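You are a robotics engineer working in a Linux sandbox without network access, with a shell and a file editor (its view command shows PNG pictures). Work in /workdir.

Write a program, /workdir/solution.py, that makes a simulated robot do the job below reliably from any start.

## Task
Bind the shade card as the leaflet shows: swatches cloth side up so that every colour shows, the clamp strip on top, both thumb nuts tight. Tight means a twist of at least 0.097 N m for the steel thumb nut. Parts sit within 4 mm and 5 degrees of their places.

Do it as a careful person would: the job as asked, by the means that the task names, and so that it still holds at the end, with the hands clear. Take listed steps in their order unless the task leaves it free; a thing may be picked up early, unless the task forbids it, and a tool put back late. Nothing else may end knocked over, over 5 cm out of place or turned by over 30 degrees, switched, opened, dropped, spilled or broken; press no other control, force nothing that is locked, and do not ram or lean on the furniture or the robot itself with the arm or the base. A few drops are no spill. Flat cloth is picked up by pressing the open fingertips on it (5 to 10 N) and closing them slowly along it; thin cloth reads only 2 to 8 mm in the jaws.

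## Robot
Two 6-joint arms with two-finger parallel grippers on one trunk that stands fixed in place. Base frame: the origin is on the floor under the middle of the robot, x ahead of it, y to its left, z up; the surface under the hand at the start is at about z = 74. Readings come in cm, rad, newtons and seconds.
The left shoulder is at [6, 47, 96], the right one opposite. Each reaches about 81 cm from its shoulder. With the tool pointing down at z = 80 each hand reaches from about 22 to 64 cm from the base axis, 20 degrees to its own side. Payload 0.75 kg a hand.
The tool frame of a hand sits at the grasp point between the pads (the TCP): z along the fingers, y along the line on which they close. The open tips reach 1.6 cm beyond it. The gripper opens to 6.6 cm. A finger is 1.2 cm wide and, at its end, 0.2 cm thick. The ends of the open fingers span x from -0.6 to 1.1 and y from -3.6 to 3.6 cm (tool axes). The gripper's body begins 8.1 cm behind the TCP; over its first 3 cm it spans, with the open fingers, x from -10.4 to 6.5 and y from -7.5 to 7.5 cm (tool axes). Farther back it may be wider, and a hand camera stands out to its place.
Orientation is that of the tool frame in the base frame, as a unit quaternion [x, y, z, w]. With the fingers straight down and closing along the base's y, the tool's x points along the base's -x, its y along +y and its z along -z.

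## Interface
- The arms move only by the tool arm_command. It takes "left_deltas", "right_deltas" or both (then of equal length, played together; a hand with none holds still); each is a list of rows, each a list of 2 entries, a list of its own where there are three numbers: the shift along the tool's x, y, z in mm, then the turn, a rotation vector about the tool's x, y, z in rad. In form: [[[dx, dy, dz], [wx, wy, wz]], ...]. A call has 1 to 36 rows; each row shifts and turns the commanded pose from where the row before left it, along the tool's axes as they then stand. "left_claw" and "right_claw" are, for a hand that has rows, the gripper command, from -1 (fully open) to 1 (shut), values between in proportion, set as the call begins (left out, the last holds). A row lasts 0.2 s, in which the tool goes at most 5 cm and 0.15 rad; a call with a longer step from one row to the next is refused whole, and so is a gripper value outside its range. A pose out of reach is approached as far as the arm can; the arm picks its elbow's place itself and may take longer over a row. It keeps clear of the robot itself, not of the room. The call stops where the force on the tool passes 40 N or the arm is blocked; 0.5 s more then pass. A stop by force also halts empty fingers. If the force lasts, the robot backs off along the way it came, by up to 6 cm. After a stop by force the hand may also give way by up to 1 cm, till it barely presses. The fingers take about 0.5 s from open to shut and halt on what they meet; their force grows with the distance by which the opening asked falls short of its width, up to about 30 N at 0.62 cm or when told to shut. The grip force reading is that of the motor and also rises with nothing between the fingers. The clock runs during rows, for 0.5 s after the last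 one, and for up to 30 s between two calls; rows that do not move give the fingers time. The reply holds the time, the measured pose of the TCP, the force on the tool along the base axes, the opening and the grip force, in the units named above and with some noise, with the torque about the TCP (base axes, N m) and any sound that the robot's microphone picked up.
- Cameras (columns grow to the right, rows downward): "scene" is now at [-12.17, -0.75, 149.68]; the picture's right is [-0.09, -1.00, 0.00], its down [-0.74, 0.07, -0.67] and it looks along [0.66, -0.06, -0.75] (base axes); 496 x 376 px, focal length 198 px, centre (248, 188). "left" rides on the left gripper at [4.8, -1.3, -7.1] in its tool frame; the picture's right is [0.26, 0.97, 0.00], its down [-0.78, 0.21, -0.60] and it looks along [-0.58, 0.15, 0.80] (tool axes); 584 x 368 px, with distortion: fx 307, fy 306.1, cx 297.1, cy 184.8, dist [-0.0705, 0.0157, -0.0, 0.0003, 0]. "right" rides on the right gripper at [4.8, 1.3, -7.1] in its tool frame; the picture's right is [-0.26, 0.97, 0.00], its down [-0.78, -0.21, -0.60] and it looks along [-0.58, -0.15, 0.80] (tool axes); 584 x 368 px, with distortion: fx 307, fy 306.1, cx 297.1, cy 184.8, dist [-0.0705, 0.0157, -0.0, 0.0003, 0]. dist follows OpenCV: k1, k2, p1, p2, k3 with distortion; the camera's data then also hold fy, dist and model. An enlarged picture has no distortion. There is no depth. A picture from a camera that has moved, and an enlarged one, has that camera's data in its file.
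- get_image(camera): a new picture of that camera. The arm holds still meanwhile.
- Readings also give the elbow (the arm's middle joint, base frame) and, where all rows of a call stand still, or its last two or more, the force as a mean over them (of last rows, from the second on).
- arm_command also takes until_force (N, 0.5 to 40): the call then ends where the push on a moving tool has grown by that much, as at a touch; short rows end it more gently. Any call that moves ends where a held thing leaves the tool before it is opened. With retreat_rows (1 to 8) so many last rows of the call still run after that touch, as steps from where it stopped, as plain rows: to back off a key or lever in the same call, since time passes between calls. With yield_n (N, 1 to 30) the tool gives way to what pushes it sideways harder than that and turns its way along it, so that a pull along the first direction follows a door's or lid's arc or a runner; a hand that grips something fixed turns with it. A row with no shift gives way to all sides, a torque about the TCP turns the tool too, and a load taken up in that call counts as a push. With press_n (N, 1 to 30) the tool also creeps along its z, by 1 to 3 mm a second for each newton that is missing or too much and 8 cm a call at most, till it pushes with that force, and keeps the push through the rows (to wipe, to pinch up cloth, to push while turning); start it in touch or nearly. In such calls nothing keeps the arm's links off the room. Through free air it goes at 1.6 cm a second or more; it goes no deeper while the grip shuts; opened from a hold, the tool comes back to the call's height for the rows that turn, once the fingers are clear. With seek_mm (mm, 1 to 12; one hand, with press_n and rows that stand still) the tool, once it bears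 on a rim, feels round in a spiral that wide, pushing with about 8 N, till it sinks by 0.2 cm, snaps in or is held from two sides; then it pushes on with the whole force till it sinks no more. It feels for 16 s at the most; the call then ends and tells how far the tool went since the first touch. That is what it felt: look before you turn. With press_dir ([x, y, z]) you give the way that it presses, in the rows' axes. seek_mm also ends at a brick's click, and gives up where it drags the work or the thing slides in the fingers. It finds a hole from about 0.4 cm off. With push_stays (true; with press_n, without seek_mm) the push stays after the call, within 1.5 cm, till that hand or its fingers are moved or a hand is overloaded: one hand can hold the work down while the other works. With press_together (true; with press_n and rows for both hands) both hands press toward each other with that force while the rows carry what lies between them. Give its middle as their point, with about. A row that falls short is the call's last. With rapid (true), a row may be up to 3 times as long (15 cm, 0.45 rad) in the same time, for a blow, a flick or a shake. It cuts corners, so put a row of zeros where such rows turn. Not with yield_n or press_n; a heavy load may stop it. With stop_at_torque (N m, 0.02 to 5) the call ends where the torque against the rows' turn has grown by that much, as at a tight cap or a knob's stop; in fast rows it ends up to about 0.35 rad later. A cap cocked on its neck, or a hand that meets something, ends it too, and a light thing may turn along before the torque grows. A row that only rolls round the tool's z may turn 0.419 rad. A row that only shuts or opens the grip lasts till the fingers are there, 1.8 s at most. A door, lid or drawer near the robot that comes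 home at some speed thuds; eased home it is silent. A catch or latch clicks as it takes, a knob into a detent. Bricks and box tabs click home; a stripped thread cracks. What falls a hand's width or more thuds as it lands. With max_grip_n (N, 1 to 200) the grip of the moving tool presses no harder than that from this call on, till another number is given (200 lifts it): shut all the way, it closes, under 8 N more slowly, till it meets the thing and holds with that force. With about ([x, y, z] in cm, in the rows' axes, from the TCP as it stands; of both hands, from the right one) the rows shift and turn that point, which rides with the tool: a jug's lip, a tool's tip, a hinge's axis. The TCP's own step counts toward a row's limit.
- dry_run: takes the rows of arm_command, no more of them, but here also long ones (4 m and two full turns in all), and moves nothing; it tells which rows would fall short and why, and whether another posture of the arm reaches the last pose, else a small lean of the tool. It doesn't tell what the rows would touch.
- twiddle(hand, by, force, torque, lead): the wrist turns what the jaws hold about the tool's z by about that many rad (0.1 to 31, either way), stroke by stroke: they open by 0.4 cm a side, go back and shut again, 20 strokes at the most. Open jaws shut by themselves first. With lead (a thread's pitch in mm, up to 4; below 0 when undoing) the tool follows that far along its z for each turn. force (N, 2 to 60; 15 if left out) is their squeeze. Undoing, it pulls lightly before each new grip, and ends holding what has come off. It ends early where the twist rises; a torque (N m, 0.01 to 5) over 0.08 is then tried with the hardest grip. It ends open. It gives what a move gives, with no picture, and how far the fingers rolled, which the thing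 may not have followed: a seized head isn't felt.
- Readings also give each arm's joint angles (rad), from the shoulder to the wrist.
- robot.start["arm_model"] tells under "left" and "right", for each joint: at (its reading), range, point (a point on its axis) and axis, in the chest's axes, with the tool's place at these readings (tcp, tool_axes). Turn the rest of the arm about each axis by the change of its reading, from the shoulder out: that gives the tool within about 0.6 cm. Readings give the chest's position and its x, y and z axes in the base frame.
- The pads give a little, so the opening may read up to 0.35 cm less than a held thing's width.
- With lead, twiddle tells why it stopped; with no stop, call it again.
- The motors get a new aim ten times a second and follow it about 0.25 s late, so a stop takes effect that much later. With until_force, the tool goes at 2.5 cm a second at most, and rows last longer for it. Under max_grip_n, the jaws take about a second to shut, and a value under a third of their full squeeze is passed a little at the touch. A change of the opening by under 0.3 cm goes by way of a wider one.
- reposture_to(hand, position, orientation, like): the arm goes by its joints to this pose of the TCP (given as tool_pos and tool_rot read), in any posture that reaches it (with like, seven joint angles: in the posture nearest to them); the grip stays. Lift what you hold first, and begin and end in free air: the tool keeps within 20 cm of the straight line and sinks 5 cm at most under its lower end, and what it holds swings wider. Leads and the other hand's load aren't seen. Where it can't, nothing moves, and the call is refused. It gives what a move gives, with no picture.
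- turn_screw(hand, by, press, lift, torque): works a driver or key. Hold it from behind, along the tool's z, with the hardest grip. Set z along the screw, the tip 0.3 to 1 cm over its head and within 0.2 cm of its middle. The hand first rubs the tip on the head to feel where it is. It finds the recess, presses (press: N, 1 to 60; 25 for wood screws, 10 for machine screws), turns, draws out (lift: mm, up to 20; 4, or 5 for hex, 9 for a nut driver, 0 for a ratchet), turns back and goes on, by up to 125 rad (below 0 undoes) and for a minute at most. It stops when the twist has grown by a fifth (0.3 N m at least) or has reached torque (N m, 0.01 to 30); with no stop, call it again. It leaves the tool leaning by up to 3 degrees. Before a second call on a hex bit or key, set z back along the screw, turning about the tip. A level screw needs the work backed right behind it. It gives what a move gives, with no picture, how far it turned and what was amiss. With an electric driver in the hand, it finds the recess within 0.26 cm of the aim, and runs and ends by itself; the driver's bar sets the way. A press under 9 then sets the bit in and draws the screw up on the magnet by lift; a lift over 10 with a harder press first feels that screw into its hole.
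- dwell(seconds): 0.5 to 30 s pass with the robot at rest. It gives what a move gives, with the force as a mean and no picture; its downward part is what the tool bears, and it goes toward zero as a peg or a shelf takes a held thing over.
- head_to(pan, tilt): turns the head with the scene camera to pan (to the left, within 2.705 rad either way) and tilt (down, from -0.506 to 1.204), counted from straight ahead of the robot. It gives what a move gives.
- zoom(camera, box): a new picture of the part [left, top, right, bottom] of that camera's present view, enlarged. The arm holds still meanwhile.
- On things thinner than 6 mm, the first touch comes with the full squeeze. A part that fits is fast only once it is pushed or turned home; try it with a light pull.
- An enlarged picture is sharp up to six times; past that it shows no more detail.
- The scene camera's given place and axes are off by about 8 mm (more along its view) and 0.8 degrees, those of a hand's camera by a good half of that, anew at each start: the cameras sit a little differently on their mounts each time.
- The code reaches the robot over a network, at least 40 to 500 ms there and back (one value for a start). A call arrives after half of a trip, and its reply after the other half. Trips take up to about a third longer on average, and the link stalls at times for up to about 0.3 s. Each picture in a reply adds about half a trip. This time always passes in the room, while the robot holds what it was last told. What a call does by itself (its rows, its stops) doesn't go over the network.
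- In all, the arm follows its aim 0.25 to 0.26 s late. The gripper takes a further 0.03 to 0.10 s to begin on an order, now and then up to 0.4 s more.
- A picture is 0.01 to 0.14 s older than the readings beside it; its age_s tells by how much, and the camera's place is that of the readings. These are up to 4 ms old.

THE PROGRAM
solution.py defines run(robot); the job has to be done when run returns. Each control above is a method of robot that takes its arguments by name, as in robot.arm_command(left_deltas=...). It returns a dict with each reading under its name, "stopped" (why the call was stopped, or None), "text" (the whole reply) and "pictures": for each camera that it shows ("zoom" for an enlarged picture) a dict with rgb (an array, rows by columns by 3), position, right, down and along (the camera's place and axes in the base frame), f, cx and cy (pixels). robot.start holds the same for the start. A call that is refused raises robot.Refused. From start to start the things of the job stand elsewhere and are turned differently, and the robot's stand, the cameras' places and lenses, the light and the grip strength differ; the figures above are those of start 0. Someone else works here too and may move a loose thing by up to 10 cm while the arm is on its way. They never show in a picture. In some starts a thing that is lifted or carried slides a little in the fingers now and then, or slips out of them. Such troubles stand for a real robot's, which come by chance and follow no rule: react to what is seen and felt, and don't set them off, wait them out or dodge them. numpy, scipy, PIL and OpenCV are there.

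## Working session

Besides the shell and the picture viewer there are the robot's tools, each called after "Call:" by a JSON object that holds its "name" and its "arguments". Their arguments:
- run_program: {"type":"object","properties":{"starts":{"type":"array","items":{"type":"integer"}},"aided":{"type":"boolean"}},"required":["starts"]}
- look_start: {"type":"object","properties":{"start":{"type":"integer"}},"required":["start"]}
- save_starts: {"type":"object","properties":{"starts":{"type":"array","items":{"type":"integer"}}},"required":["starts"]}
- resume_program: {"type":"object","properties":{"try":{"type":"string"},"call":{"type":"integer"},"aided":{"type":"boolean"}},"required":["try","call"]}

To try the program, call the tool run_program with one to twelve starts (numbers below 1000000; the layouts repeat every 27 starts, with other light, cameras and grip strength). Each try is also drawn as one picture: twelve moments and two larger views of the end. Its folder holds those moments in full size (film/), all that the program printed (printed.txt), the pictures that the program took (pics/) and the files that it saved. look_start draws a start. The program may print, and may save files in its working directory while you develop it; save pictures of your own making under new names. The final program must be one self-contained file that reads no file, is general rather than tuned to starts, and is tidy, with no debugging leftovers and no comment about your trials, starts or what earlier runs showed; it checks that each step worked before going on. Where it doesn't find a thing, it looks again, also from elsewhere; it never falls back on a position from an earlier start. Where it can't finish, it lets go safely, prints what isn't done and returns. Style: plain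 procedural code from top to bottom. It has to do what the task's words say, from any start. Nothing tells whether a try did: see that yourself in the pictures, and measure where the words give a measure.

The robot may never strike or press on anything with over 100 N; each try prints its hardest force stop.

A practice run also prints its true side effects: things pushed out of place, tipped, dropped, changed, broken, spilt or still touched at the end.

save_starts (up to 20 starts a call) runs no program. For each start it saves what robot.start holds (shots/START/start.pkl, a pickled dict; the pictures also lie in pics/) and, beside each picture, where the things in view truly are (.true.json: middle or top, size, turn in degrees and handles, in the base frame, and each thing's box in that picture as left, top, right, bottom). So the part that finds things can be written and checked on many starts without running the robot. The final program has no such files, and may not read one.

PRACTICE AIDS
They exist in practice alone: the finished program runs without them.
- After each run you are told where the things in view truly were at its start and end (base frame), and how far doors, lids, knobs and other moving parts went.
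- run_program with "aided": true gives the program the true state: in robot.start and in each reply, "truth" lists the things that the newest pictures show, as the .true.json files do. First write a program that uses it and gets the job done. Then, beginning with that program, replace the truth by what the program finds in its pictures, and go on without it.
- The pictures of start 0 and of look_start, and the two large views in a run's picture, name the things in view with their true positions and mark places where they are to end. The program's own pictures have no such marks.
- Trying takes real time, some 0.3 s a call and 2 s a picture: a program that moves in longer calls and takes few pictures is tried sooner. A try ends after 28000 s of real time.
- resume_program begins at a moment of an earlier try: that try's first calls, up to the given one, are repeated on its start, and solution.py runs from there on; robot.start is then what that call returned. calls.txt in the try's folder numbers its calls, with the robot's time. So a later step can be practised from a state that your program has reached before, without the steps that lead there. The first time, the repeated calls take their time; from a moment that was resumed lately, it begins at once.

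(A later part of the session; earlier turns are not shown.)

```bash
cd /workdir && ls src && wc -l src/*.py
```

```text
p1_base.py
p2_arm.py
p3_vision.py
p4_survey.py
p5_nutvision.py
p6_tow.py
p7_cards.py
p8_nuts.py
p9_run.py
  165 src/p1_base.py
  288 src/p2_arm.py
  438 src/p3_vision.py
  184 src/p4_survey.py
   66 src/p5_nutvision.py
  199 src/p6_tow.py
  201 src/p7_cards.py
  341 src/p8_nuts.py
   31 src/p9_run.py
 1913 total
```

```bash
cd /workdir && cat src/p1_base.py src/p2_arm.py
```

```text
"""Bind a shade card: five swatches, the clamp strip and two thumb nuts go onto the posts of the base.

Lengths are in cm and angles in rad. A pose is a 4 x 4 matrix in the robot's base frame.
The frame of a card or of the base lies on its top face, midway between its two holes or posts,
with x toward the head end and z up. The frame of a nut lies in its middle, with z along its bore.
"""
import cv2
import numpy as np
from scipy.spatial.transform import Rotation

inv = np.linalg.inv
norm = np.linalg.norm
DEG = np.pi / 180

# ---------------------------------------------------------------- the parts

ORDER = ("blue", "red", "green", "yellow", "grey", "strip")
NUTS = ("first nut", "second nut")
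POSTS = (1, -1)  # the side of the base's y on which each nut's post stands
LENGTH = {"blue": 19.0, "red": 16.2, "green": 13.4, "yellow": 10.6, "grey": 7.8, "strip": 2.8, "base": 22.6}
THICK = {"blue": 0.3, "red": 0.3, "green": 0.3, "yellow": 0.3, "grey": 0.3, "strip": 0.5, "base": 1.2}
CARD_HALF, CARD_HEAD = 2.9, 1.4
BASE_HALF, BASE_HEAD = 4.5, 2.8
BASE_TAIL = BASE_HEAD - LENGTH["base"]
HOLE_Y = 2.0
POST_HEIGHT, SHANK, POST_R, CHAMFER = 3.1, 1.9, 0.25, 0.115
NUT_R, NUT_FACE, NUT_BORE, NUT_HEIGHT = 0.75, 0.757, 0.28, 1.4
TWIST = 0.17  # N m, as read at the wrist; tight is 0.097, and the rest allows for the joint's friction and for noise
TABLE_Z = 74.0
BOARD_Z = TABLE_Z + 1.2
REST_Z = BOARD_Z + 1.2
BOARD_BOX = (-16.0, 16.0, -44.0, 44.0)
PEGS = ((-5, -36, 1.4), (-11, -36, 1.4))  # the tops of the board's two pegs, in its frame
ROOM = (18, 90, -60, 60)  # the part of the table that is looked over
CLUTTER_Z = TABLE_Z + 8  # the height allowed for things that do not belong to the job

# Hues as (log red/green, log blue/green) in a white-balanced picture: middle and spread.
HUE = {"blue": ((-0.14, 0.36), (0.13, 0.18)), "red": ((0.78, 0.12), (0.28, 0.15)),
       "green": ((-0.22, -0.42), (0.12, 0.15)), "yellow": ((0.25, -1.05), (0.15, 0.35)),
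       "grey": ((0.0, 0.03), (0.08, 0.09)), "strip": ((0.52, -0.50), (0.19, 0.24)),
       "base": ((0.02, 0.01), (0.10, 0.11)), "board": ((-0.27, -0.19), (0.14, 0.10)),
       "mat": ((-0.28, 0.29), (0.14, 0.13)), "wood": ((0.25, -0.38), (0.15, 0.22)),
       "steel": ((0.0, 0.0), (0.13, 0.12))}

# ---------------------------------------------------------------- the robot

HANDS = ("left", "right")
SIDE = {"left": -1, "right": 1}
UPPER_ARM, FOREARM, HAND = np.array([5.955, 0, 30.0]), 30.0, 19.97
JOINT_LOW = np.array([-3.0, -1.75, 0.40, -2.2, 0.22, -3.02])
JOINT_HIGH = np.array([3.0, 1.20, 3.0, 2.2, 2.15, 3.02])
OPEN = 6.6
TIP = 1.6
NUT_OPENING = 2.7
STROKE = 2.85  # the wrist rolls this far to either side of its middle
NUT_IN_HAND = np.array([[1, 0, 0, 0.3], [0, -1, 0, 0], [0, 0, -1, TIP - 0.4], [0, 0, 0, 1]])  # amid the pads
PLATFORM_X, PLATFORM_Z = 16.4, 84.0
LEAN = 28 * DEG  # with the tool leaning this far, the hand camera looks nearly straight down

S = {}  # all that is known in this run: readings, calibration, where the things are


def give_up(reason):
    raise RuntimeError(reason)


# ---------------------------------------------------------------- geometry

def rot_z(a):
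    c, s = np.cos(a), np.sin(a)
    return np.array([[c, -s, 0], [s, c, 0], [0, 0, 1.0]])


def rot_y(a):
    c, s = np.cos(a), np.sin(a)
    return np.array([[c, 0, s], [0, 1.0, 0], [-s, 0, c]])


def pose(rotation, position):
    T = np.eye(4)
    T[:3, :3], T[:3, 3] = rotation, position
    return T


def shift(x=0.0, y=0.0, z=0.0):
    return pose(np.eye(3), (x, y, z))


def level(x, y, z, heading):
    return pose(rot_z(heading), (x, y, z))


def heading_of(T):
    return np.arctan2(T[1, 0], T[0, 0])


def tilt_of(T):
    return np.arccos(np.clip(T[2, 2], -1, 1))


def wrap(angle):
    return (angle + np.pi) % (2 * np.pi) - np.pi


def from_vector(v):
    """Pose from a shift and a rotation vector."""
    return pose(cv2.Rodrigues(np.array(v[3:], float))[0], v[:3])


def to_vector(T):
    return np.concatenate([T[:3, 3], Rotation.from_matrix(T[:3, :3]).as_rotvec()])


def apply(T, points):
    return np.asarray(points, float) @ T[:3, :3].T + T[:3, 3]


def between(A, B, part):
    return A @ from_vector(to_vector(inv(A) @ B) * part)


def leaning(lean):
    """Tool pose at the origin: fingers down and leaning toward +x, closing along y, camera on the +x side."""
    return pose(rot_y(np.pi - lean) @ rot_z(np.pi), (0, 0, 0))


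def box_of(name):
    """Outline of a card or of the base in its own frame: x from, x to, y from, y to."""
    half, head = (BASE_HALF, BASE_HEAD) if name == "base" else (CARD_HALF, CARD_HEAD)
    return head - LENGTH[name], head, -half, half


def corners(box, z=0.0):
    x0, x1, y0, y1 = box
    return np.array([(x0, y0, z), (x1, y0, z), (x1, y1, z), (x0, y1, z)])


def square(half):
    return -half, half, -half, half


def grown(box, by):
    return box[0] - by, box[1] + by, box[2] - by, box[3] + by


def inside(T, box, points):
    """Which points lie over a box that is given in the frame T."""
    x, y, _ = np.moveaxis(apply(inv(T), points), -1, 0)
    return (x > box[0]) & (x < box[1]) & (y > box[2]) & (y < box[3])


def middle_of(name, T):
    return apply(T, corners(box_of(name))).mean(0)


def post_top(base, side):
    return base @ shift(0, side * HOLE_Y, POST_HEIGHT)


def stack_height():
    return sum(THICK[name] for name in S["stack"])


def nut_seat(base, side):
    return base @ shift(0, side * HOLE_Y, stack_height() + NUT_HEIGHT / 2 + 0.1)
# ---------------------------------------------------------------- arm model

def forward(hand, q):
    s = SIDE[hand]
    R = rot_z(s * q[0]) @ rot_y(q[1])
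    p = S["shoulder"][hand] + R @ UPPER_ARM
    R = R @ rot_y(q[2])
    p = p + R[:, 2] * FOREARM
    R = R @ rot_z(s * q[3]) @ rot_y(q[4]) @ rot_z(s * q[5])
    return pose(R, p + R[:, 2] * HAND)


def inverse(hand, T):
    """Joint angles, elbow up; a pose out of reach gives a stretched elbow."""
    s = SIDE[hand]
    wrist = T[:3, 3] - HAND * T[:3, 2] - S["shoulder"][hand]
    upper, kink = norm(UPPER_ARM), np.arctan2(UPPER_ARM[0], UPPER_ARM[2])
    bearing = np.arctan2(wrist[1], wrist[0])
    bend = np.arccos(np.clip((wrist @ wrist - upper ** 2 - FOREARM ** 2) / (2 * upper * FOREARM), -1, 1))
    pitch = (np.arctan2(norm(wrist[:2]), wrist[2])
             - np.arctan2(FOREARM * np.sin(bend), upper + FOREARM * np.cos(bend)))
    M = (rot_z(bearing) @ rot_y(pitch + bend)).T @ T[:3, :3]
    return np.array([s * bearing, pitch - kink, bend + kink, s * np.arctan2(M[1, 2], M[0, 2]),
                     np.arccos(np.clip(M[2, 2], -1, 1)), s * np.arctan2(M[2, 1], -M[2, 0])])


def motor_angles(hand, T):
    """What the motors read when the tool truly is at T."""
    return wrap(inverse(hand, T) - S["error"][hand][:6])


def true_pose(hand, q):
    return forward(hand, q + S["error"][hand][:6])


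def joint_room(hand, path):
    """For each pose of a path, how near a joint has come to its limit so far; below zero is out of reach."""
    q = np.array([motor_angles(hand, T) for T in path])
    room = np.minimum(q - JOINT_LOW, JOINT_HIGH - q).min(1)
    room[1:][abs(np.diff(q, axis=0)).max(1) > 2] = -1
    return np.minimum.accumulate(room)


def read_angles(hand):
    reading = S["reading"]
    rotation = Rotation.from_quat(reading[hand + "_tool_rot"]).as_matrix()
    return inverse(hand, pose(rotation, reading[hand + "_tool_pos"]))


def tool(hand):
    return true_pose(hand, read_angles(hand))


def opening(hand):
    return S["reading"][hand + "_grip_width"]


def lead(q, way):
    """How far a command has to lead the joints against their sag and, going that way, their friction."""
    elbow, pitch = 30.6 * np.sin(q[1] + 0.196), q[1] + q[2]
    s, c = np.sin(pitch), np.cos(pitch)
    sag = np.array([0, -0.57 * elbow - 14.4 * s,
                    -6.6 * s - 3.75 * (s * np.cos(q[4]) + c * np.cos(q[3]) * np.sin(q[4])),
                    8.0 * s * np.sin(q[3]) * np.sin(q[4]),
                    -4.1 * (c * np.sin(q[4]) + s * np.cos(q[3]) * np.cos(q[4])), 0])
    friction = np.array([2.4, 6.8 + 0.51 * abs(sag[1]), 6.4, 2.4, 3.6, 2.5])
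    return (sag + way * friction) / 1000


# ---------------------------------------------------------------- moving

def call(control, **arguments):
    reply = getattr(S["robot"], control)(**arguments)
    if "time" in reply:
        S["reading"] = reply
    return reply


def send(hand, commands, width=None, **options):
    """Play commanded tool poses, one a row. Returns why the arm stopped, or None."""
    rows, last = [], S["command"][hand]
    for T in commands:
        step = to_vector(inv(last) @ T)
        count = int(max(norm(step[:3]) / 4.9, norm(step[3:]) / (0.149 if norm(step[:5]) > 1e-9 else 0.41))) + 1
        rows += [between(last, T, (i + 1) / count) for i in range(count)]
        last = T
    if width is not None:
        options[hand + "_claw"] = float(np.clip(1 - 2 * width / OPEN, -1, 1))
    for first in range(0, len(rows), 36):
        deltas = []
        for T in rows[first:first + 36]:
            step = to_vector(inv(S["command"][hand]) @ T)
            deltas.append([(10 * step[:3]).round(7).tolist(), step[3:].round(8).tolist()])
            S["command"][hand] = T
        reply = call("arm_command", **{hand + "_deltas": deltas}, **options)
        reached = forward(hand, read_angles(hand))
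        lag = to_vector(inv(reached) @ S["command"][hand])
        if reply["stopped"] or "out of reach" in reply["text"] or norm(lag[:3]) > 5 or norm(lag[3:]) > 0.15:
            S["command"][hand] = reached
            S["adrift"].add(hand)
            return reply["stopped"] or "the tool fell short"
    return None


def follow(hand, path, rest=2, **options):
    """Take the tool through true poses, leading each joint by its sag and friction."""
    commands, last, way = [], read_angles(hand), np.zeros(6)
    for T in path:
        q = motor_angles(hand, T)
        moving = abs(q - last) > (0.0007, 0.001, 0.0012, 0.002, 0.002, 0.003)
        way, last = np.where(moving, np.sign(q - last), way), np.where(moving, q, last)
        commands.append(forward(hand, q + lead(q, way) + S["trim"][hand]))
    commands += commands[-1:] * rest + [forward(hand, q + lead(q, 0) + S["trim"][hand])]
    return send(hand, commands, **options)


def straight(A, B, step):
    v = to_vector(inv(A) @ B)
    count = int(max(norm(v[:3]) / step, norm(v[3:]) / min(0.12, 0.1 * step))) + 1
    return [between(A, B, (i + 1) / count) for i in range(count)]


def glide(hand, *poses, step=1.5, **options):
    """Go in straight lines through the poses, by at most step cm a row."""
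    path = [tool(hand)]
    for T in poses:
        path += straight(path[-1], T, step)
    return follow(hand, path[1:], **options)


def settle(hand, T, within=0.08, tries=4):
    """Bring the tool to T in free air, learning how much the commands are off."""
    for _ in range(tries):
        if norm((tool(hand)[:3, 3] - T[:3, 3]) * (1, 1, 0.5)) < within or glide(hand, T, step=0.8):
            return
        S["trim"][hand] += 0.3 * np.clip(motor_angles(hand, T) - read_angles(hand), -0.01, 0.01)


def grip(hand, width, force=200):
    """Set the fingers' opening; 0 shuts them with the given force. Returns the opening that they reach."""
    send(hand, [S["command"][hand]] * (5 if width == 0 else 3), width=width, max_grip_n=force)
    return opening(hand)


def reposture(hand, T):
    """Go to T by the joints, after which the commanded pose is known exactly."""
    q = motor_angles(hand, T).clip(JOINT_LOW, JOINT_HIGH)
    command = forward(hand, q)
    try:
        call("reposture_to", hand=hand, position=command[:3, 3].tolist(),
             orientation=Rotation.from_matrix(command[:3, :3]).as_quat().tolist(), like=np.insert(q, 2, 0).tolist())
        S["adrift"].discard(hand)
    except S["robot"].Refused:
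        command = forward(hand, read_angles(hand))
        S["adrift"].add(hand)
    S["command"][hand], S["trim"][hand] = command, np.zeros(6)


def parked(hand):
    """A pose beside the work, out of the scene camera's way."""
    return level(30, -42 * SIDE[hand], TABLE_Z + 21, -SIDE[hand] * 20 * DEG) @ leaning(0)


def backed_off(T, distance):
    """The tool pose T, drawn back along the hand camera's line of sight."""
    return T @ shift(0.47 * distance, 0, -0.88 * distance)


# ---------------------------------------------------------------- keeping clear

def ground(points):
    return np.where(inside(S["things"]["board"], BOARD_BOX, points), BOARD_Z, TABLE_Z)


def obstacles(ignore=()):
    """What stands on the table, as frames with a box whose top lies at the frame's origin."""
    boxes = [(shift(z=PLATFORM_Z), (-50, PLATFORM_X + 1, -70, 70))]
    for name, T in S["things"].items():
        if name == "board":
            boxes += [(T, BOARD_BOX)] + [(T @ shift(*peg), square(POST_R)) for peg in PEGS]
        elif name == "base":
            tops = np.cumsum([0] + [THICK[card] for card in S["stack"]])
            boxes += [(T @ shift(z=top), box_of(part)) for part, top in zip([name] + S["stack"], tops)]
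            boxes += [(post_top(T, side), square(NUT_R)) for side in (-1, 1) if name not in ignore]
        elif name in NUTS and name not in ignore:
            boxes.append((shift(*T[:2, 3], T[2, 3] + NUT_R), square(NUT_R)))
        elif name not in ignore:
            boxes.append((T, box_of(name)))
    return boxes + S["rests"]


def skyline(points, margin, ignore=()):
    """The height of the highest thing within margin of each point."""
    cell = np.clip(points[..., :2] - ROOM[::2], 0, np.subtract(S["clutter"].shape[::-1], 1)).round().astype(int)
    height = np.where(S["clutter"][cell[..., 1], cell[..., 0]], CLUTTER_Z, TABLE_Z)
    for T, box in obstacles(ignore):
        under = points * (1, 1, 0) + (0, 0, T[2, 3])
        height = np.maximum(height, T[2, 3] * inside(T, grown(box, margin), under))
    return height


def hand_points(width):
    """Points on the fingers, at that opening, and points on the gripper's body, in the tool's frame."""
    fingers = [(x, side * (width / 2 + out), TIP - up) for up in (0, 0.5, 1, 1.6, 2.4, 3.5, 5, 7)
               for x in (-0.2 - 0.36 * up, 0.3, 0.82 + 0.2 * up) for out in (0, 0.2 + 0.45 * up) for side in (-1, 1)]
    body = [(x, y, -8.1) for x in (-10.4, -6, -2, 2, 6.5) for y in (-7.5, -3.7, 0, 3.7, 7.5)]
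    body += [(x, side * y, z) for x, y, z in ((-11, 3, -12), (-2, 10, -13), (2, 10, -13)) for side in (-1, 1)]
    return np.array(fingers), np.array(body)


def tightness(T, width, ignore):
    """0 where the hand has plenty of room at T, up to 1 where it barely fits; far more where it does not fit."""
    fingers, body = (apply(T, points) for points in hand_points(width))
    if (body[:, 2] - skyline(body, 1.5)).min() < 0.8:
        return 100
    return sum(cost * np.clip((skyline(fingers, margin, ignore) - fingers[:, 2]).max() / 0.2, 0, 1)
               for margin, cost in ((0.9, 0.15), (0.6, 0.25), (0.3, 0.6), (0.05, 5)))


def choose(options, width, ignore):
    """The best of some options (cost, hand, tool pose, ...) that the arm can reach and that has room, or None.

    A pose counts as worse for each time that the hand has missed its hold there.
    """
    best = (20, None)
    for option in sorted(options, key=lambda option: option[0]):
        cost, hand, T = option[:3]
        if cost >= best[0]:
            break
        room = joint_room(hand, [shift(z=5) @ T, T @ shift(z=-3.5), T])[-1]
        cost += sum(norm(to_vector(inv(T) @ missed) * (1, 1, 1, 4, 4, 4)) < 1.5 for missed in S["missed"]) * 0.7
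        if room > 0:
            best = min(best, (cost + max(0.12 - room, 0) + tightness(T, width, ignore), option), key=lambda b: b[0])
    return best[1]


def overhead(poses, points):
    """The poses raised to one height, which leaves 3 cm under some points of the tool's frame all the way."""
    placed = np.array([apply(T, points) for T in poses])
    height = (skyline(placed, 2) - placed[..., 2] + np.array(poses)[:, 2, 3:]).max() + 3
    return [shift(z=max(height - T[2, 3], 0)) @ T for T in poses]


def travel(hand, T, load=(), **options):
    """Go to T over all that stands between. A load, given by points in the tool's frame, is carried level."""
    points = np.vstack([*hand_points(OPEN), np.reshape(load, (-1, 3))])
    if hand in S["adrift"]:  # after a stop: lift clear, if need be away from the robot, and take up a known posture
        for ahead in (0, 4, 9):
            if not glide(hand, shift(ahead, 0, 2) @ overhead([tool(hand)], points)[0], rest=0):
                break
        reposture(hand, tool(hand))
    across = overhead([tool(hand)] + straight(tool(hand), T, 2.2), points)
    if not len(load) or joint_room(hand, across)[-1] < 0:
        first, last = read_angles(hand), motor_angles(hand, T)
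        count = int((abs(last - first) / (0.05, 0.05, 0.07, 0.11, 0.11, 0.12)).max()) + 2
        across = overhead([true_pose(hand, q) for q in np.linspace(first, last, count)], points)
    return follow(hand, straight(tool(hand), across[0], 1.5) + across + straight(across[-1], T, 1.5), **options)


def park(hand):
    if norm(tool(hand)[:3, 3] - parked(hand)[:3, 3]) > 6:
        travel(hand, parked(hand), rest=0)


def use(hand):
    """Make way for one hand by parking the other."""
    park("left" if hand == "right" else "right")


def outward(hand, point):
    return np.arctan2(*(point[:2] - S["shoulder"][hand][:2])[::-1])


def nearest_hand(point):
    return min(HANDS, key=lambda hand: norm(point[:2] - S["shoulder"][hand][:2]))


def hover(hand, point, distance):
    """Bring the hand camera over a point, or as near to that as the arm reaches."""
    use(hand)
    spin = level(0, 0, 0, -SIDE[hand] * np.sign(read_angles(hand)[5]) * 30 * DEG)
    for back in range(0, 30, 2):
        for lean in (28, 36, 20, 10, 0):
            T = level(*point, outward(hand, point)) @ shift(-back) @ leaning(lean * DEG) @ spin @ shift(z=-TIP)
            if joint_room(hand, [backed_off(T, distance)])[0] > 0.08:
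                return travel(hand, backed_off(T, distance), width=OPEN)
    return "out of reach"
```

```bash
cd /workdir && cat src/p3_vision.py
```

```text
# ---------------------------------------------------------------- cameras

def stated_mount(hand):
    s = SIDE[hand]
    axes = [[-s * 0.2563, -0.7756, -0.5768], [0.9666, -s * 0.2056, -s * 0.153], [0, -0.5967, 0.8025]]
    return pose(Rotation.from_matrix(axes).as_matrix(), (4.8, s * 1.277, -7.14))


def camera_pose(camera, stated, error):
    """True pose of a camera, from its stated pose (scene) or its arm's motor angles (hands)."""
    if camera == "scene":
        return stated @ from_vector(error[:6])
    skew = shift(z=TIP) @ from_vector([0, 0, 0, *error[6:]]) @ shift(z=-TIP)
    return forward(camera, stated + error[:6]) @ skew @ S["mount"][camera]


def prepare(picture, camera):
    picture = dict(picture, camera=camera)
    axes = np.array([picture["right"], picture["down"], picture["along"]]).T
    picture["stated"] = pose(Rotation.from_matrix(axes).as_matrix(), picture["position"])
    picture["soft"] = cv2.GaussianBlur(picture["rgb"].astype(np.float32), (0, 0), 0.8)
    if camera != "scene":
        picture["stated"] = inverse(camera, picture["stated"] @ inv(stated_mount(camera)))
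        picture["opening"] = opening(camera)
    return place_camera(picture)


def place_camera(picture):
    """Give a picture its true camera pose, and mark what the fingers hide in it."""
    camera = picture["camera"]
    picture["pose"] = camera_pose(camera, picture["stated"], S["error"][camera])
    picture["free"] = np.ones(picture["rgb"].shape[:2], np.float32)
    if camera != "scene":
        picture["tool"] = true_pose(camera, picture["stated"])
        for side in (-1, 1):
            finger = np.array([(0.81, 0, TIP), (0.81, 0.2, TIP), (-0.18, 0, TIP), (-3.7, 1, -8), (-3.7, 6, -8),
                               (1.95, 2.7, -4), (1.95, 0.5, -4)])
            hide(picture, apply(picture["tool"], (finger + (0, picture["opening"] / 2, 0)) * (1, side, 1)))
    picture["free"][:3] = picture["free"][-3:] = picture["free"][:, :3] = picture["free"][:, -3:] = 0
    return picture


def hide(picture, points):
    outline = cv2.convexHull(np.clip(pixels(picture, points), -5000, 5000).round().astype(np.int32))
    cv2.fillConvexPoly(picture["free"], outline, 0)
    cv2.polylines(picture["free"], [outline], True, 0, 7)


def project(picture, points):
    """Pixels of points that are given in the camera's frame."""
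    ray = points[..., :2] / np.maximum(points[..., 2:], 0.5)
    if picture.get("dist") is not None:
        r2 = np.minimum((ray ** 2).sum(-1, keepdims=True), 2)
        ray = ray * (1 + picture["dist"][0] * r2 + picture["dist"][1] * r2 ** 2)
    return ray * (picture["f"], picture.get("fy", picture["f"])) + (picture["cx"] - 0.5, picture["cy"] - 0.5)


def pixels(picture, points):
    return project(picture, apply(inv(picture["pose"]), points))


def sample(image, at):
    at = np.asarray(at, np.float32)
    if at.ndim == 2:
        return sample(image, at[None])[0]
    return cv2.remap(image, at[..., 0], at[..., 1], cv2.INTER_LINEAR)


def photo(camera, points=None):
    """A new picture; with points, one enlarged so far that it just shows them."""
    if points is None:
        return prepare(call("get_image", camera=camera)["pictures"][camera], camera)
    whole = S["whole"][camera]
    if camera != "scene":
        whole["stated"] = read_angles(camera)
    whole["pose"] = camera_pose(camera, whole["stated"], S["error"][camera])
    at, size = pixels(whole, points), np.array(whole["rgb"].shape[1::-1])
    span = size * np.clip((np.ptp(at, axis=0) / size).max(), 1 / 6, 1)
    first = np.clip((at.min(0) + at.max(0) - span) / 2, 0, size - span)
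    box = [int(round(v)) for v in (*first, *(first + span))]
    return prepare(call("zoom", camera=camera, box=box)["pictures"]["zoom"], camera)


# ---------------------------------------------------------------- finding things roughly, by colour

def top_view(pictures, frame, box, scale):
    """The pictures laid onto the plane z = 0 of a frame: columns run along its x, rows along its y."""
    x, y = np.meshgrid(np.arange(box[0], box[1], 1 / scale), np.arange(box[2], box[3], 1 / scale))
    points = apply(frame, np.dstack([x, y, 0 * x]))
    rgb, seen = np.zeros(x.shape + (3,), np.float32), np.zeros(x.shape, bool)
    for picture in pictures:
        at = pixels(picture, points)
        new = (sample(picture["free"], at) > 0.99) & ~seen
        rgb[new] = (sample(picture["soft"], at)[new] + 8) * S["balance"][picture["camera"]]
        seen |= new
    log = np.log(np.maximum(rgb, 8))
    return {"frame": frame, "x": x, "y": y, "scale": scale, "rgb": rgb, "seen": seen,
            "hue": log[..., ::2] - log[..., 1:2]}


def likeness(view, name):
    middle, spread = HUE[name]
    distance = (((view["hue"] - middle) / spread) ** 2).sum(-1)
    return (view["seen"] / (1 + distance ** 2)).astype(np.float32)


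def whiteness(view):
    pale = view["rgb"].min(-1) * (abs(view["hue"]).max(-1) < 0.2)
    white = max(np.percentile(pale, 99.3), 140)
    return np.clip((pale / white - 0.7) / 0.15, 0, 1).astype(np.float32)


def best_match(view, layers, headings):
    """Best place for a pattern. A layer is a map with its boxes (box, weight); later boxes cover earlier ones."""
    outline = np.vstack([corners(box) for _, boxes in layers for box, _ in boxes])
    middle = (outline.min(0) + outline.max(0)) / 2
    size = int(norm(outline - middle, axis=1).max() * view["scale"]) + 1
    v, u = np.mgrid[-size:size + 1, -size:size + 1] / view["scale"]
    best = (-np.inf, None)
    for heading in headings:
        c, s = np.cos(heading), np.sin(heading)
        x, y, score = c * u + s * v + middle[0], c * v - s * u + middle[1], 0
        for image, boxes in layers:
            kernel, taken = np.zeros(u.shape, np.float32), np.zeros(u.shape, bool)
            for (x0, x1, y0, y1), weight in boxes[::-1]:
                within = (x >= x0) & (x < x1) & (y >= y0) & (y < y1) & ~taken
                kernel[within] = weight / max(within.sum(), 1)
                taken |= within
            score = score + cv2.filter2D(image, -1, kernel, borderType=cv2.BORDER_CONSTANT)
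        at = np.unravel_index(score.argmax(), score.shape)
        if score[at] > best[0]:
            best = (score[at], view["frame"] @ level(view["x"][at], view["y"][at], 0, heading) @ shift(*-middle))
    return best


def pattern(view, name):
    """Layers that score about 1 on the named thing."""
    box = box_of(name)
    if name == "strip":
        return [(likeness(view, name), [(grown(box, 0.8), -0.7), (box, 1.0)])]
    if name == "base":
        floor = np.maximum.reduce([likeness(view, kind) for kind in ("board", "mat", "wood")])
        return [(likeness(view, name), [(box, 0.6), (grown(box_of("blue"), 0.3), 0.0 if S["stack"] else 0.2)]),
                (floor, [(grown(box, 1.2), 0.4), (box, -0.4)])]
    white = whiteness(view)
    header, cloth = box_of("strip"), (box[0], -CARD_HEAD, box[2], box[3])
    return [(white, [(grown(header, 0.8), -0.3), (header, 0.5)]),
            (likeness(view, name) * (1 - white), [(grown(cloth, 0.8), -0.3), (cloth, 0.5)])]


# ---------------------------------------------------------------- finding things exactly, by their edges

def line_edge(a, b, out, count, trim=0.08):
    """Rows of point, direction along the edge and direction out of the surface."""
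    a, b = np.array(a, float), np.array(b, float)
    points = a + np.linspace(trim, 1 - trim, count)[:, None] * (b - a)
    return np.hstack([points, np.tile([*(b - a) / norm(b - a), *out], (count, 1))])


def round_edge(middle, radius, out, count):
    angle = np.arange(count) * 2 * np.pi / count
    spoke = np.column_stack([np.cos(angle), np.sin(angle), 0 * angle])
    return np.hstack([middle + radius * spoke, np.cross((0, 0, 1), spoke), out * spoke])


def edges_of(name):
    if name == "board":
        a, b, c, d = corners(BOARD_BOX)
        return np.vstack([line_edge(p, q, p + q, 30) for p, q in ((a, b), (b, c), (c, d), (d, a))])
    tail, head, _, half = box_of(name)
    edges = [line_edge((head, -half, 0), (head, half, 0), (1, 0, 0), 20)]
    if name == "base":
        edges.append(line_edge((tail, -half, 0), (tail, half, 0), (-1, 0, 0), 12))
    else:
        edges.append(line_edge((-head, -half, 0), (-head, half, 0), (-1, 0, 0), 14))
    for side in (-1, 1):
        edges.append(line_edge((head, side * half, 0), (-head, side * half, 0), (0, side, 0), int(5 * head)))
        if name != "strip":
            edges.append(line_edge((-head, side * half, 0), (tail + 1.5, side * half, 0), (0, side, 0),
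                                   int(1.5 * LENGTH[name]), 0.03))
    if name not in ("base", "strip"):
        edges.append(line_edge((tail, -0.5, 0), (tail, half, 0), (-1, 0, 0), 8))
    return np.vstack(edges)


def finger_edges(width):
    edges = []
    for s in (-1, 1):
        y = width / 2
        edges += [line_edge((0.808, s * y, TIP), (-0.179, s * y, TIP), (0, 0, 1), 12, 0.2),
                  line_edge((-0.179, s * y, TIP), (-2.191, s * (y + 0.555), -4), (-1, 0, 0), 25, 0.04),
                  line_edge((0.808, s * (y + 0.2), TIP), (1.526, s * (y + 1.795), -2), (1, s, 0), 25, 0.06)]
    return np.vstack(edges)


def edge_pixels(picture, T, edges):
    """Where edges show, with T their pose in the camera's frame, and their outward normals in the picture."""
    at = project(picture, apply(T, edges[:, :3]))
    along = project(picture, apply(T, edges[:, :3] + 0.01 * edges[:, 3:6])) - at
    out = project(picture, apply(T, edges[:, :3] + 0.01 * edges[:, 6:])) - at
    normal = along[:, ::-1] * (-1, 1) / (norm(along, axis=1, keepdims=True) + 1e-12)
    return at, normal * np.sign((normal * out).sum(1, keepdims=True))


def find_steps(picture, at, normal, reach):
    """Along each normal, the offset in pixels of the first step in colour from the inside, and whether there is one."""
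    offsets = np.arange(-reach - 1.5, reach + 1.51, 0.5)
    grid = at[:, None] + offsets[None, :, None] * normal[:, None]
    colour = sum(sample(picture["soft"], grid + k * (normal[:, ::-1] * (-1, 1))[:, None]) for k in (-1, 0, 1)) / 3
    change = np.tanh(norm(colour - colour[:, :3].mean(1, keepdims=True), axis=2) / 50)
    first = (change[:, 2:] - change[:, :-2]).argmax(1)[:, None]
    slope = norm(colour[:, 2:] - colour[:, :-2], axis=2)
    index = np.arange(slope.shape[1])
    peak = (slope * ((index >= first - 1) & (index <= first + 4))).argmax(1).clip(1, len(index) - 2)
    before, top, after = (slope[np.arange(len(at)), peak + k] for k in (-1, 0, 1))
    offset = offsets[peak + 1] + 0.25 * np.clip((after - before) / np.maximum(2 * top - before - after, 1e-6), -2, 2)
    return offset, (top > 3) & (sample(picture["free"], at + offset[:, None] * normal) > 0.99)


def fit_edges(picture, edges, T, spread, reaches, expected=None):
    """Refine a pose T in the camera's frame; spread tells how far it may lie from the expected one.

    Returns the pose, the share of the visible edge points that agree with it, and its information matrix.
    """
    expected = T if expected is None else expected
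    prior = np.diag(1 / np.square(spread))
    nudges = [from_vector(v) for v in 1e-4 * np.eye(6)]
    for reach in reaches:
        at, normal = edge_pixels(picture, T, edges)
        offset, found = find_steps(picture, at, normal, reach)
        target, visible = at + offset[:, None] * normal, sample(picture["free"], at) > 0.99
        for i in range(5):
            at = project(picture, apply(T, edges[:, :3]))
            miss = ((target - at) * normal).sum(1)
            J = np.column_stack([((project(picture, apply(T @ nudge, edges[:, :3])) - at) * normal).sum(1) / 1e-4
                                 for nudge in nudges])
            weight = found * visible / (1 + (miss / max(0.4, 0.6 * reach / (1 + i))) ** 2)
            information = J.T @ (weight[:, None] * J)
            pull = J.T @ (weight * miss) - prior @ to_vector(inv(expected) @ T)
            T = T @ from_vector(np.linalg.solve(information + prior, pull))
    return T, (found & visible & (abs(miss) < 1)).sum() / max(visible.sum(), 20), information


def refine(picture, edges, T, spread, slack):
    """The pose of a thing whose edges lie within about slack cm of where T puts them."""
    seen = inv(picture["pose"]) @ T
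    reach = max(3, int(slack * picture["f"] / norm(seen[:3, 3])))
    reaches = [reach] + [r for r in (16, 10, 6, 4, 3, 2) if r <= reach]
    seen, agreement, information = fit_edges(picture, edges, seen, spread, reaches)
    return picture["pose"] @ seen, agreement, information


def match_near(picture, name, near, radius, turn):
    scale = 4 if picture["camera"] == "scene" else 6
    view = top_view([picture], near, grown(box_of(name), radius + 1), scale)
    steps = int(turn / (3 * DEG))
    return best_match(view, pattern(view, name), np.arange(-steps, steps + 1) * 3 * DEG)


def locate(picture, name, near, radius, turn, spread):
    """Find a card within radius and turn of a pose. Returns as refine does."""
    score, T = match_near(picture, name, near, radius, turn)
    T, agreement, information = refine(picture, edges_of(name), T, spread, 0.5)
    return T, agreement * (score > 0.2), information


def outline_match(picture, T, groups, radius, scale):
    """Slide a steel shape level, to where the picture shows all groups of its edges. Returns score and pose."""
    frame, eye = shift(*apply(T, groups[0][:, :3]).mean(0)), picture["pose"][:3, 3]
    view = top_view([picture], frame, square(radius + 1), scale)
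    soft = cv2.GaussianBlur(np.log(view["rgb"] + 12), (0, 0), 0.8)
    slope = cv2.Sobel(soft, -1, 1, 0, scale=1 / 8) + 1j * cv2.Sobel(soft, -1, 0, 1, scale=1 / 8)
    field = (slope ** 2).sum(2) / ((abs(slope) ** 2).sum(2) + 0.04 ** 2)
    field *= cv2.erode(view["seen"].astype(np.uint8), np.ones((9, 9)))
    scores, size = [], int(1.5 * scale)
    for edges in groups:
        rays = [apply(T, edges[:, :3] + k * edges[:, 3:6]) - eye for k in (0, 0.01)]
        at, on = ((eye + ray * (frame[2, 3] - eye[2]) / ray[:, 2:] - frame[:3, 3]) @ (1, 1j, 0) * scale for ray in rays)
        kernel = np.zeros((2 * size + 1, 2 * size + 1), complex)
        np.add.at(kernel, tuple((part + size + 0.5).astype(int).clip(0, 2 * size) for part in (at.imag, at.real)),
                  -np.exp(2j * np.angle(on - at)) / len(at))
        scores.append(sum(cv2.filter2D(part(field).astype(np.float32), -1, part(kernel).astype(np.float32),
                                       borderType=cv2.BORDER_CONSTANT) for part in (np.real, np.imag)))
    score = (np.min(scores, axis=0) + np.mean(scores, axis=0)) / 2
    score *= (cv2.blur(likeness(view, "steel"), (24, 24)) / 0.3).clip(0.3, 1)
    score *= np.maximum(abs(view["x"]), abs(view["y"])) <= radius
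    at = np.unravel_index(score.argmax(), score.shape)
    return score[at], shift(view["x"][at], view["y"][at]) @ T


# ---------------------------------------------------------------- finding the base

def overhang(poses):
    """For each pose of the base, how far each corner (tail, head, head, tail) lies past the board's front edge."""
    local = inv(S["things"]["board"]) @ np.array(poses)
    return local[:, 0, :3] @ corners(box_of("base")).T + local[:, 0, 3:] - BOARD_BOX[0]


def resting_poses(T):
    """How the base can rest about where T is: on the board, on the table, or tipped over the board's front edge."""
    flat = level(*T[:2, 3], BOARD_Z + THICK["base"], heading_of(T))
    over, edge = overhang([flat])[0], S["things"]["board"] @ shift(BOARD_BOX[0])
    tip = pose(rot_y(np.arcsin((BOARD_Z - TABLE_Z) / min(over.min(), -BASE_HALF))), (0, 0, 0))
    return ([flat] * int(over.mean() > -1.5) + [shift(z=TABLE_Z - BOARD_Z) @ flat] * int(over.max() < 1.5)
            + [edge @ tip @ inv(edge) @ flat] * int(over.mean() < 1.5 and over.max() > -1))


def chroma(picture):
    """The picture without its brightness: the grey base stands out in it, but its lettering and its shadow do not."""
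    log = np.log(picture["soft"] * S["balance"][picture["camera"]] + 25)
    return dict(picture, soft=(200 * (log - log.mean(2, keepdims=True))).astype(np.float32))


def base_outline(picture, T):
    """The edges of the base against the ground: the lower ones on those sides whose wall shows."""
    edges = edges_of("base")
    eye = apply(inv(T), picture["pose"][:3, 3])
    edges[:, 2] = np.where(((eye - edges[:, :3]) * edges[:, 6:]).sum(1) > 0, 0.1 - THICK["base"], -0.1)
    return edges


def match_threads(picture, T, radius):
    """Shift the bare base to where its two bright threads show. Returns their contrast and the pose."""
    view = top_view([picture], T @ shift(z=POST_HEIGHT - 0.5), grown((0, 0, -HOLE_Y, HOLE_Y), radius + 0.5), 12)
    pale = (0.9 * view["rgb"].min(-1)).clip(0, 255).astype(np.uint8)
    bright = cv2.GaussianBlur(np.log((pale + 10.0) / (cv2.medianBlur(pale, 19) + 10.0)).clip(0, 0.7), (0, 0), 2)
    bright *= cv2.erode(view["seen"].astype(np.uint8), np.ones((5, 5)))
    apart = int(24 * HOLE_Y)
    both = np.sqrt(bright[apart:] * bright[:-apart])
    at = np.unravel_index(both.argmax(), both.shape)
    return both[at], T @ shift(view["x"][at], view["y"][at] + HOLE_Y)


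def fit_outline(picture, T, slack):
    return refine(chroma(picture), base_outline(picture, T), T, [1, 1, 0.02, 0.001, 0.001, 0.2], slack)[:2]


def locate_base(picture, near, radius, turn):
    """The pose of the base, within radius and turn of a pose, and the share of its outline that agrees."""
    found, top = [], shift(z=stack_height())
    for T in resting_poses(match_near(picture, "base", near @ shift(z=-0.4), radius, turn)[1]):
        T = match_near(picture, "base", T, 1.5, 4 * DEG)[1]
        if S["stack"]:
            T = fit_outline(picture, T, 1)[0]
            card, share, _ = refine(picture, edges_of(S["stack"][-1]), T @ top, [1, 1, 0.1, 0.005, 0.005, 0.2], 0.5)
            plain, T = share > 0.5, pose(T[:3, :3], (card @ inv(top))[:3, 3])
        else:
            contrast, T = match_threads(picture, T, 2)
            plain = contrast > 0.12
        outline, agreement = fit_outline(picture, T, 0.7)
        log("base candidate", T, plain, agreement, to_vector(inv(T) @ outline))  #D
        found.append((pose(outline[:3, :3], T[:3, 3]), plain * agreement - 0.3 * norm((outline - T)[:2, 3])))
    return max(found, key=lambda fit: fit[1])


def locate_tip(picture, top, radius):
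    """Slide the top of a post level, to where its flat tip, its chamfer and its flanks show. Returns score and pose."""
    eye = apply(inv(top), picture["pose"][:3, 3])
    aside = POST_R * np.array([-eye[1], eye[0], 0]) / norm(eye[:2])
    flanks = [line_edge(s * aside - (0, 0, CHAMFER), s * aside - (0, 0, 0.8), s * aside, 8) for s in (-1, 1)]
    rim = round_edge((0, 0, -CHAMFER), POST_R, 1, 48)
    if "strip" in S["stack"]:  # against the strip, the outline shows by its colour alone, whatever the steel mirrors
        even = dict(picture, soft=128 * (picture["soft"] + 10) / (picture["soft"].mean(2, keepdims=True) + 10))
        return outline_match(even, top, [rim[rim[:, :2] @ eye[:2] < 0], np.vstack(flanks)], radius, 60)
    groups = [round_edge((0, 0, 0), POST_R - CHAMFER, 1, 40), np.vstack([rim] + flanks)]
    return outline_match(picture, top, groups, radius, 60)


def locate_posts(picture, base, radius):
    """The pose of the base from its posts' tips or their nuts, whose spacing tells how far away they are; or None."""
    scores, tops = zip(*(outline_match(picture, nut_seat(base, side), face_edges(), radius, 60) if side in S["tight"]
                         else locate_tip(picture, post_top(base, side), radius) for side in (-1, 1)))
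    eye = picture["pose"][:3, 3]
    a, b = (np.array([*top[:2, 3], base[2, 3] + POST_HEIGHT]) for top in tops)
    middle = eye + ((a + b) / 2 - eye) * 2 * HOLE_Y / norm(b - a)
    found = level(*middle, np.arctan2(a[0] - b[0], b[1] - a[1])) @ shift(z=-POST_HEIGHT)
    log("tips", np.array(scores), to_vector(inv(base) @ found))  #D
    agrees = abs(found[2, 3] - base[2, 3]) < 0.8 and abs(heading_of(inv(base) @ found)) < 12 * DEG
    return found if agrees and min(scores) > 0.2 else None


# ---------------------------------------------------------------- calibration

def fit_mount(picture):
    """Where the hand camera truly sits, from the outline of the fingers. Returns the agreement and the mount."""
    edges, stated = finger_edges(picture["opening"]), inv(stated_mount(picture["camera"]))
    bright = np.log(np.minimum(cv2.GaussianBlur(picture["soft"].max(2), (0, 0), 1.3), 100) + 10)
    moves = np.mgrid[-1:1.01:0.1, -1:1.01:0.1, -1.2:1.21:0.3].reshape(3, -1).T
    at = project(picture, apply(stated, edges[:, :3]) + moves[:, None])
    normal = edge_pixels(picture, stated, edges)[1]
    contrast = (sample(bright, at + 4 * normal) - sample(bright, at - 4 * normal)).clip(-0.6, 0.6).sum(1)
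    bare = dict(picture, free=np.ones_like(picture["free"]))
    T, agreement, _ = fit_edges(bare, edges, shift(*moves[contrast.argmax()]) @ stated,
                                [0.5] * 3 + [0.008] * 3, (6, 4, 3, 2), stated)
    return agreement, inv(T)


def note_sighting(picture, name, height, T, information):
    """Keep a view of a level thing, whose top lies at that height, for the calibration."""
    spread = inv(information + np.diag([1, 1, 1, 30, 30, 30])) * 0.5 + np.diag([0.03 ** 2] * 3 + [0.002 ** 2] * 3)
    S["landmarks"].setdefault(name, np.array([T[0, 3], T[1, 3], heading_of(T)]))
    S["sightings"].append((picture["camera"], picture["stated"], name, height,
                           inv(T) @ picture["pose"], np.linalg.cholesky(inv(spread)).T))


def adjust():
    """Fit the joints' offsets, the cameras' errors and the landmarks to all sightings."""
    spread = {"scene": [0.5, 0.5, 0.9] + [0.01] * 6}
    spread["left"] = spread["right"] = [0.025, 0.025, 0.035, 0.05, 0.04, 0.08, 0.004, 0.004, 0.001]
    values = {**S["error"], **S["landmarks"]}
    ends = np.cumsum([len(v) for v in values.values()])
    index = {key: np.arange(end - len(v), end) for (key, v), end in zip(values.items(), ends)}
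    x = np.concatenate(list(values.values()))
    prior = np.zeros(len(x))
    for camera in spread:
        prior[index[camera]] = 1 / np.square(spread[camera])
    for tolerance in (1000, 100, 20, 6, 6):
        A, b = np.diag(prior + 1e-6), -prior * x
        for camera, stated, name, height, seen_from, weight in S["sightings"]:
            used = np.concatenate([index[camera], index[name]])
            misses = [weight @ to_vector(seen_from @ inv(camera_pose(camera, stated, v[:9]))
                                         @ level(v[9], v[10], height, v[11]))
                      for v in x[used] + 1e-5 * np.eye(13, 12, -1)]
            J = (np.array(misses[1:]) - misses[0]).T / 1e-5
            trust = 1 / (1 + (norm(misses[0]) / tolerance) ** 2)
            A[np.ix_(used, used)] += trust * J.T @ J
            b[used] -= trust * J.T @ misses[0]
        x = x + np.linalg.solve(A, b)
    for key in values:
        values[key][:] = x[index[key]]


def balance(pictures):
    """Set a camera's white balance by the board, which fills most of the middle of the table."""
    view = top_view(pictures, shift(z=BOARD_Z), (40, 68, -38, 42), 2)
    red, blue = HUE["board"][0] - np.percentile(view["hue"][view["seen"]], 42, axis=0)
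    S["balance"][pictures[0]["camera"]] *= np.exp(np.clip([red, 0, blue], -0.15, 0.15))
```

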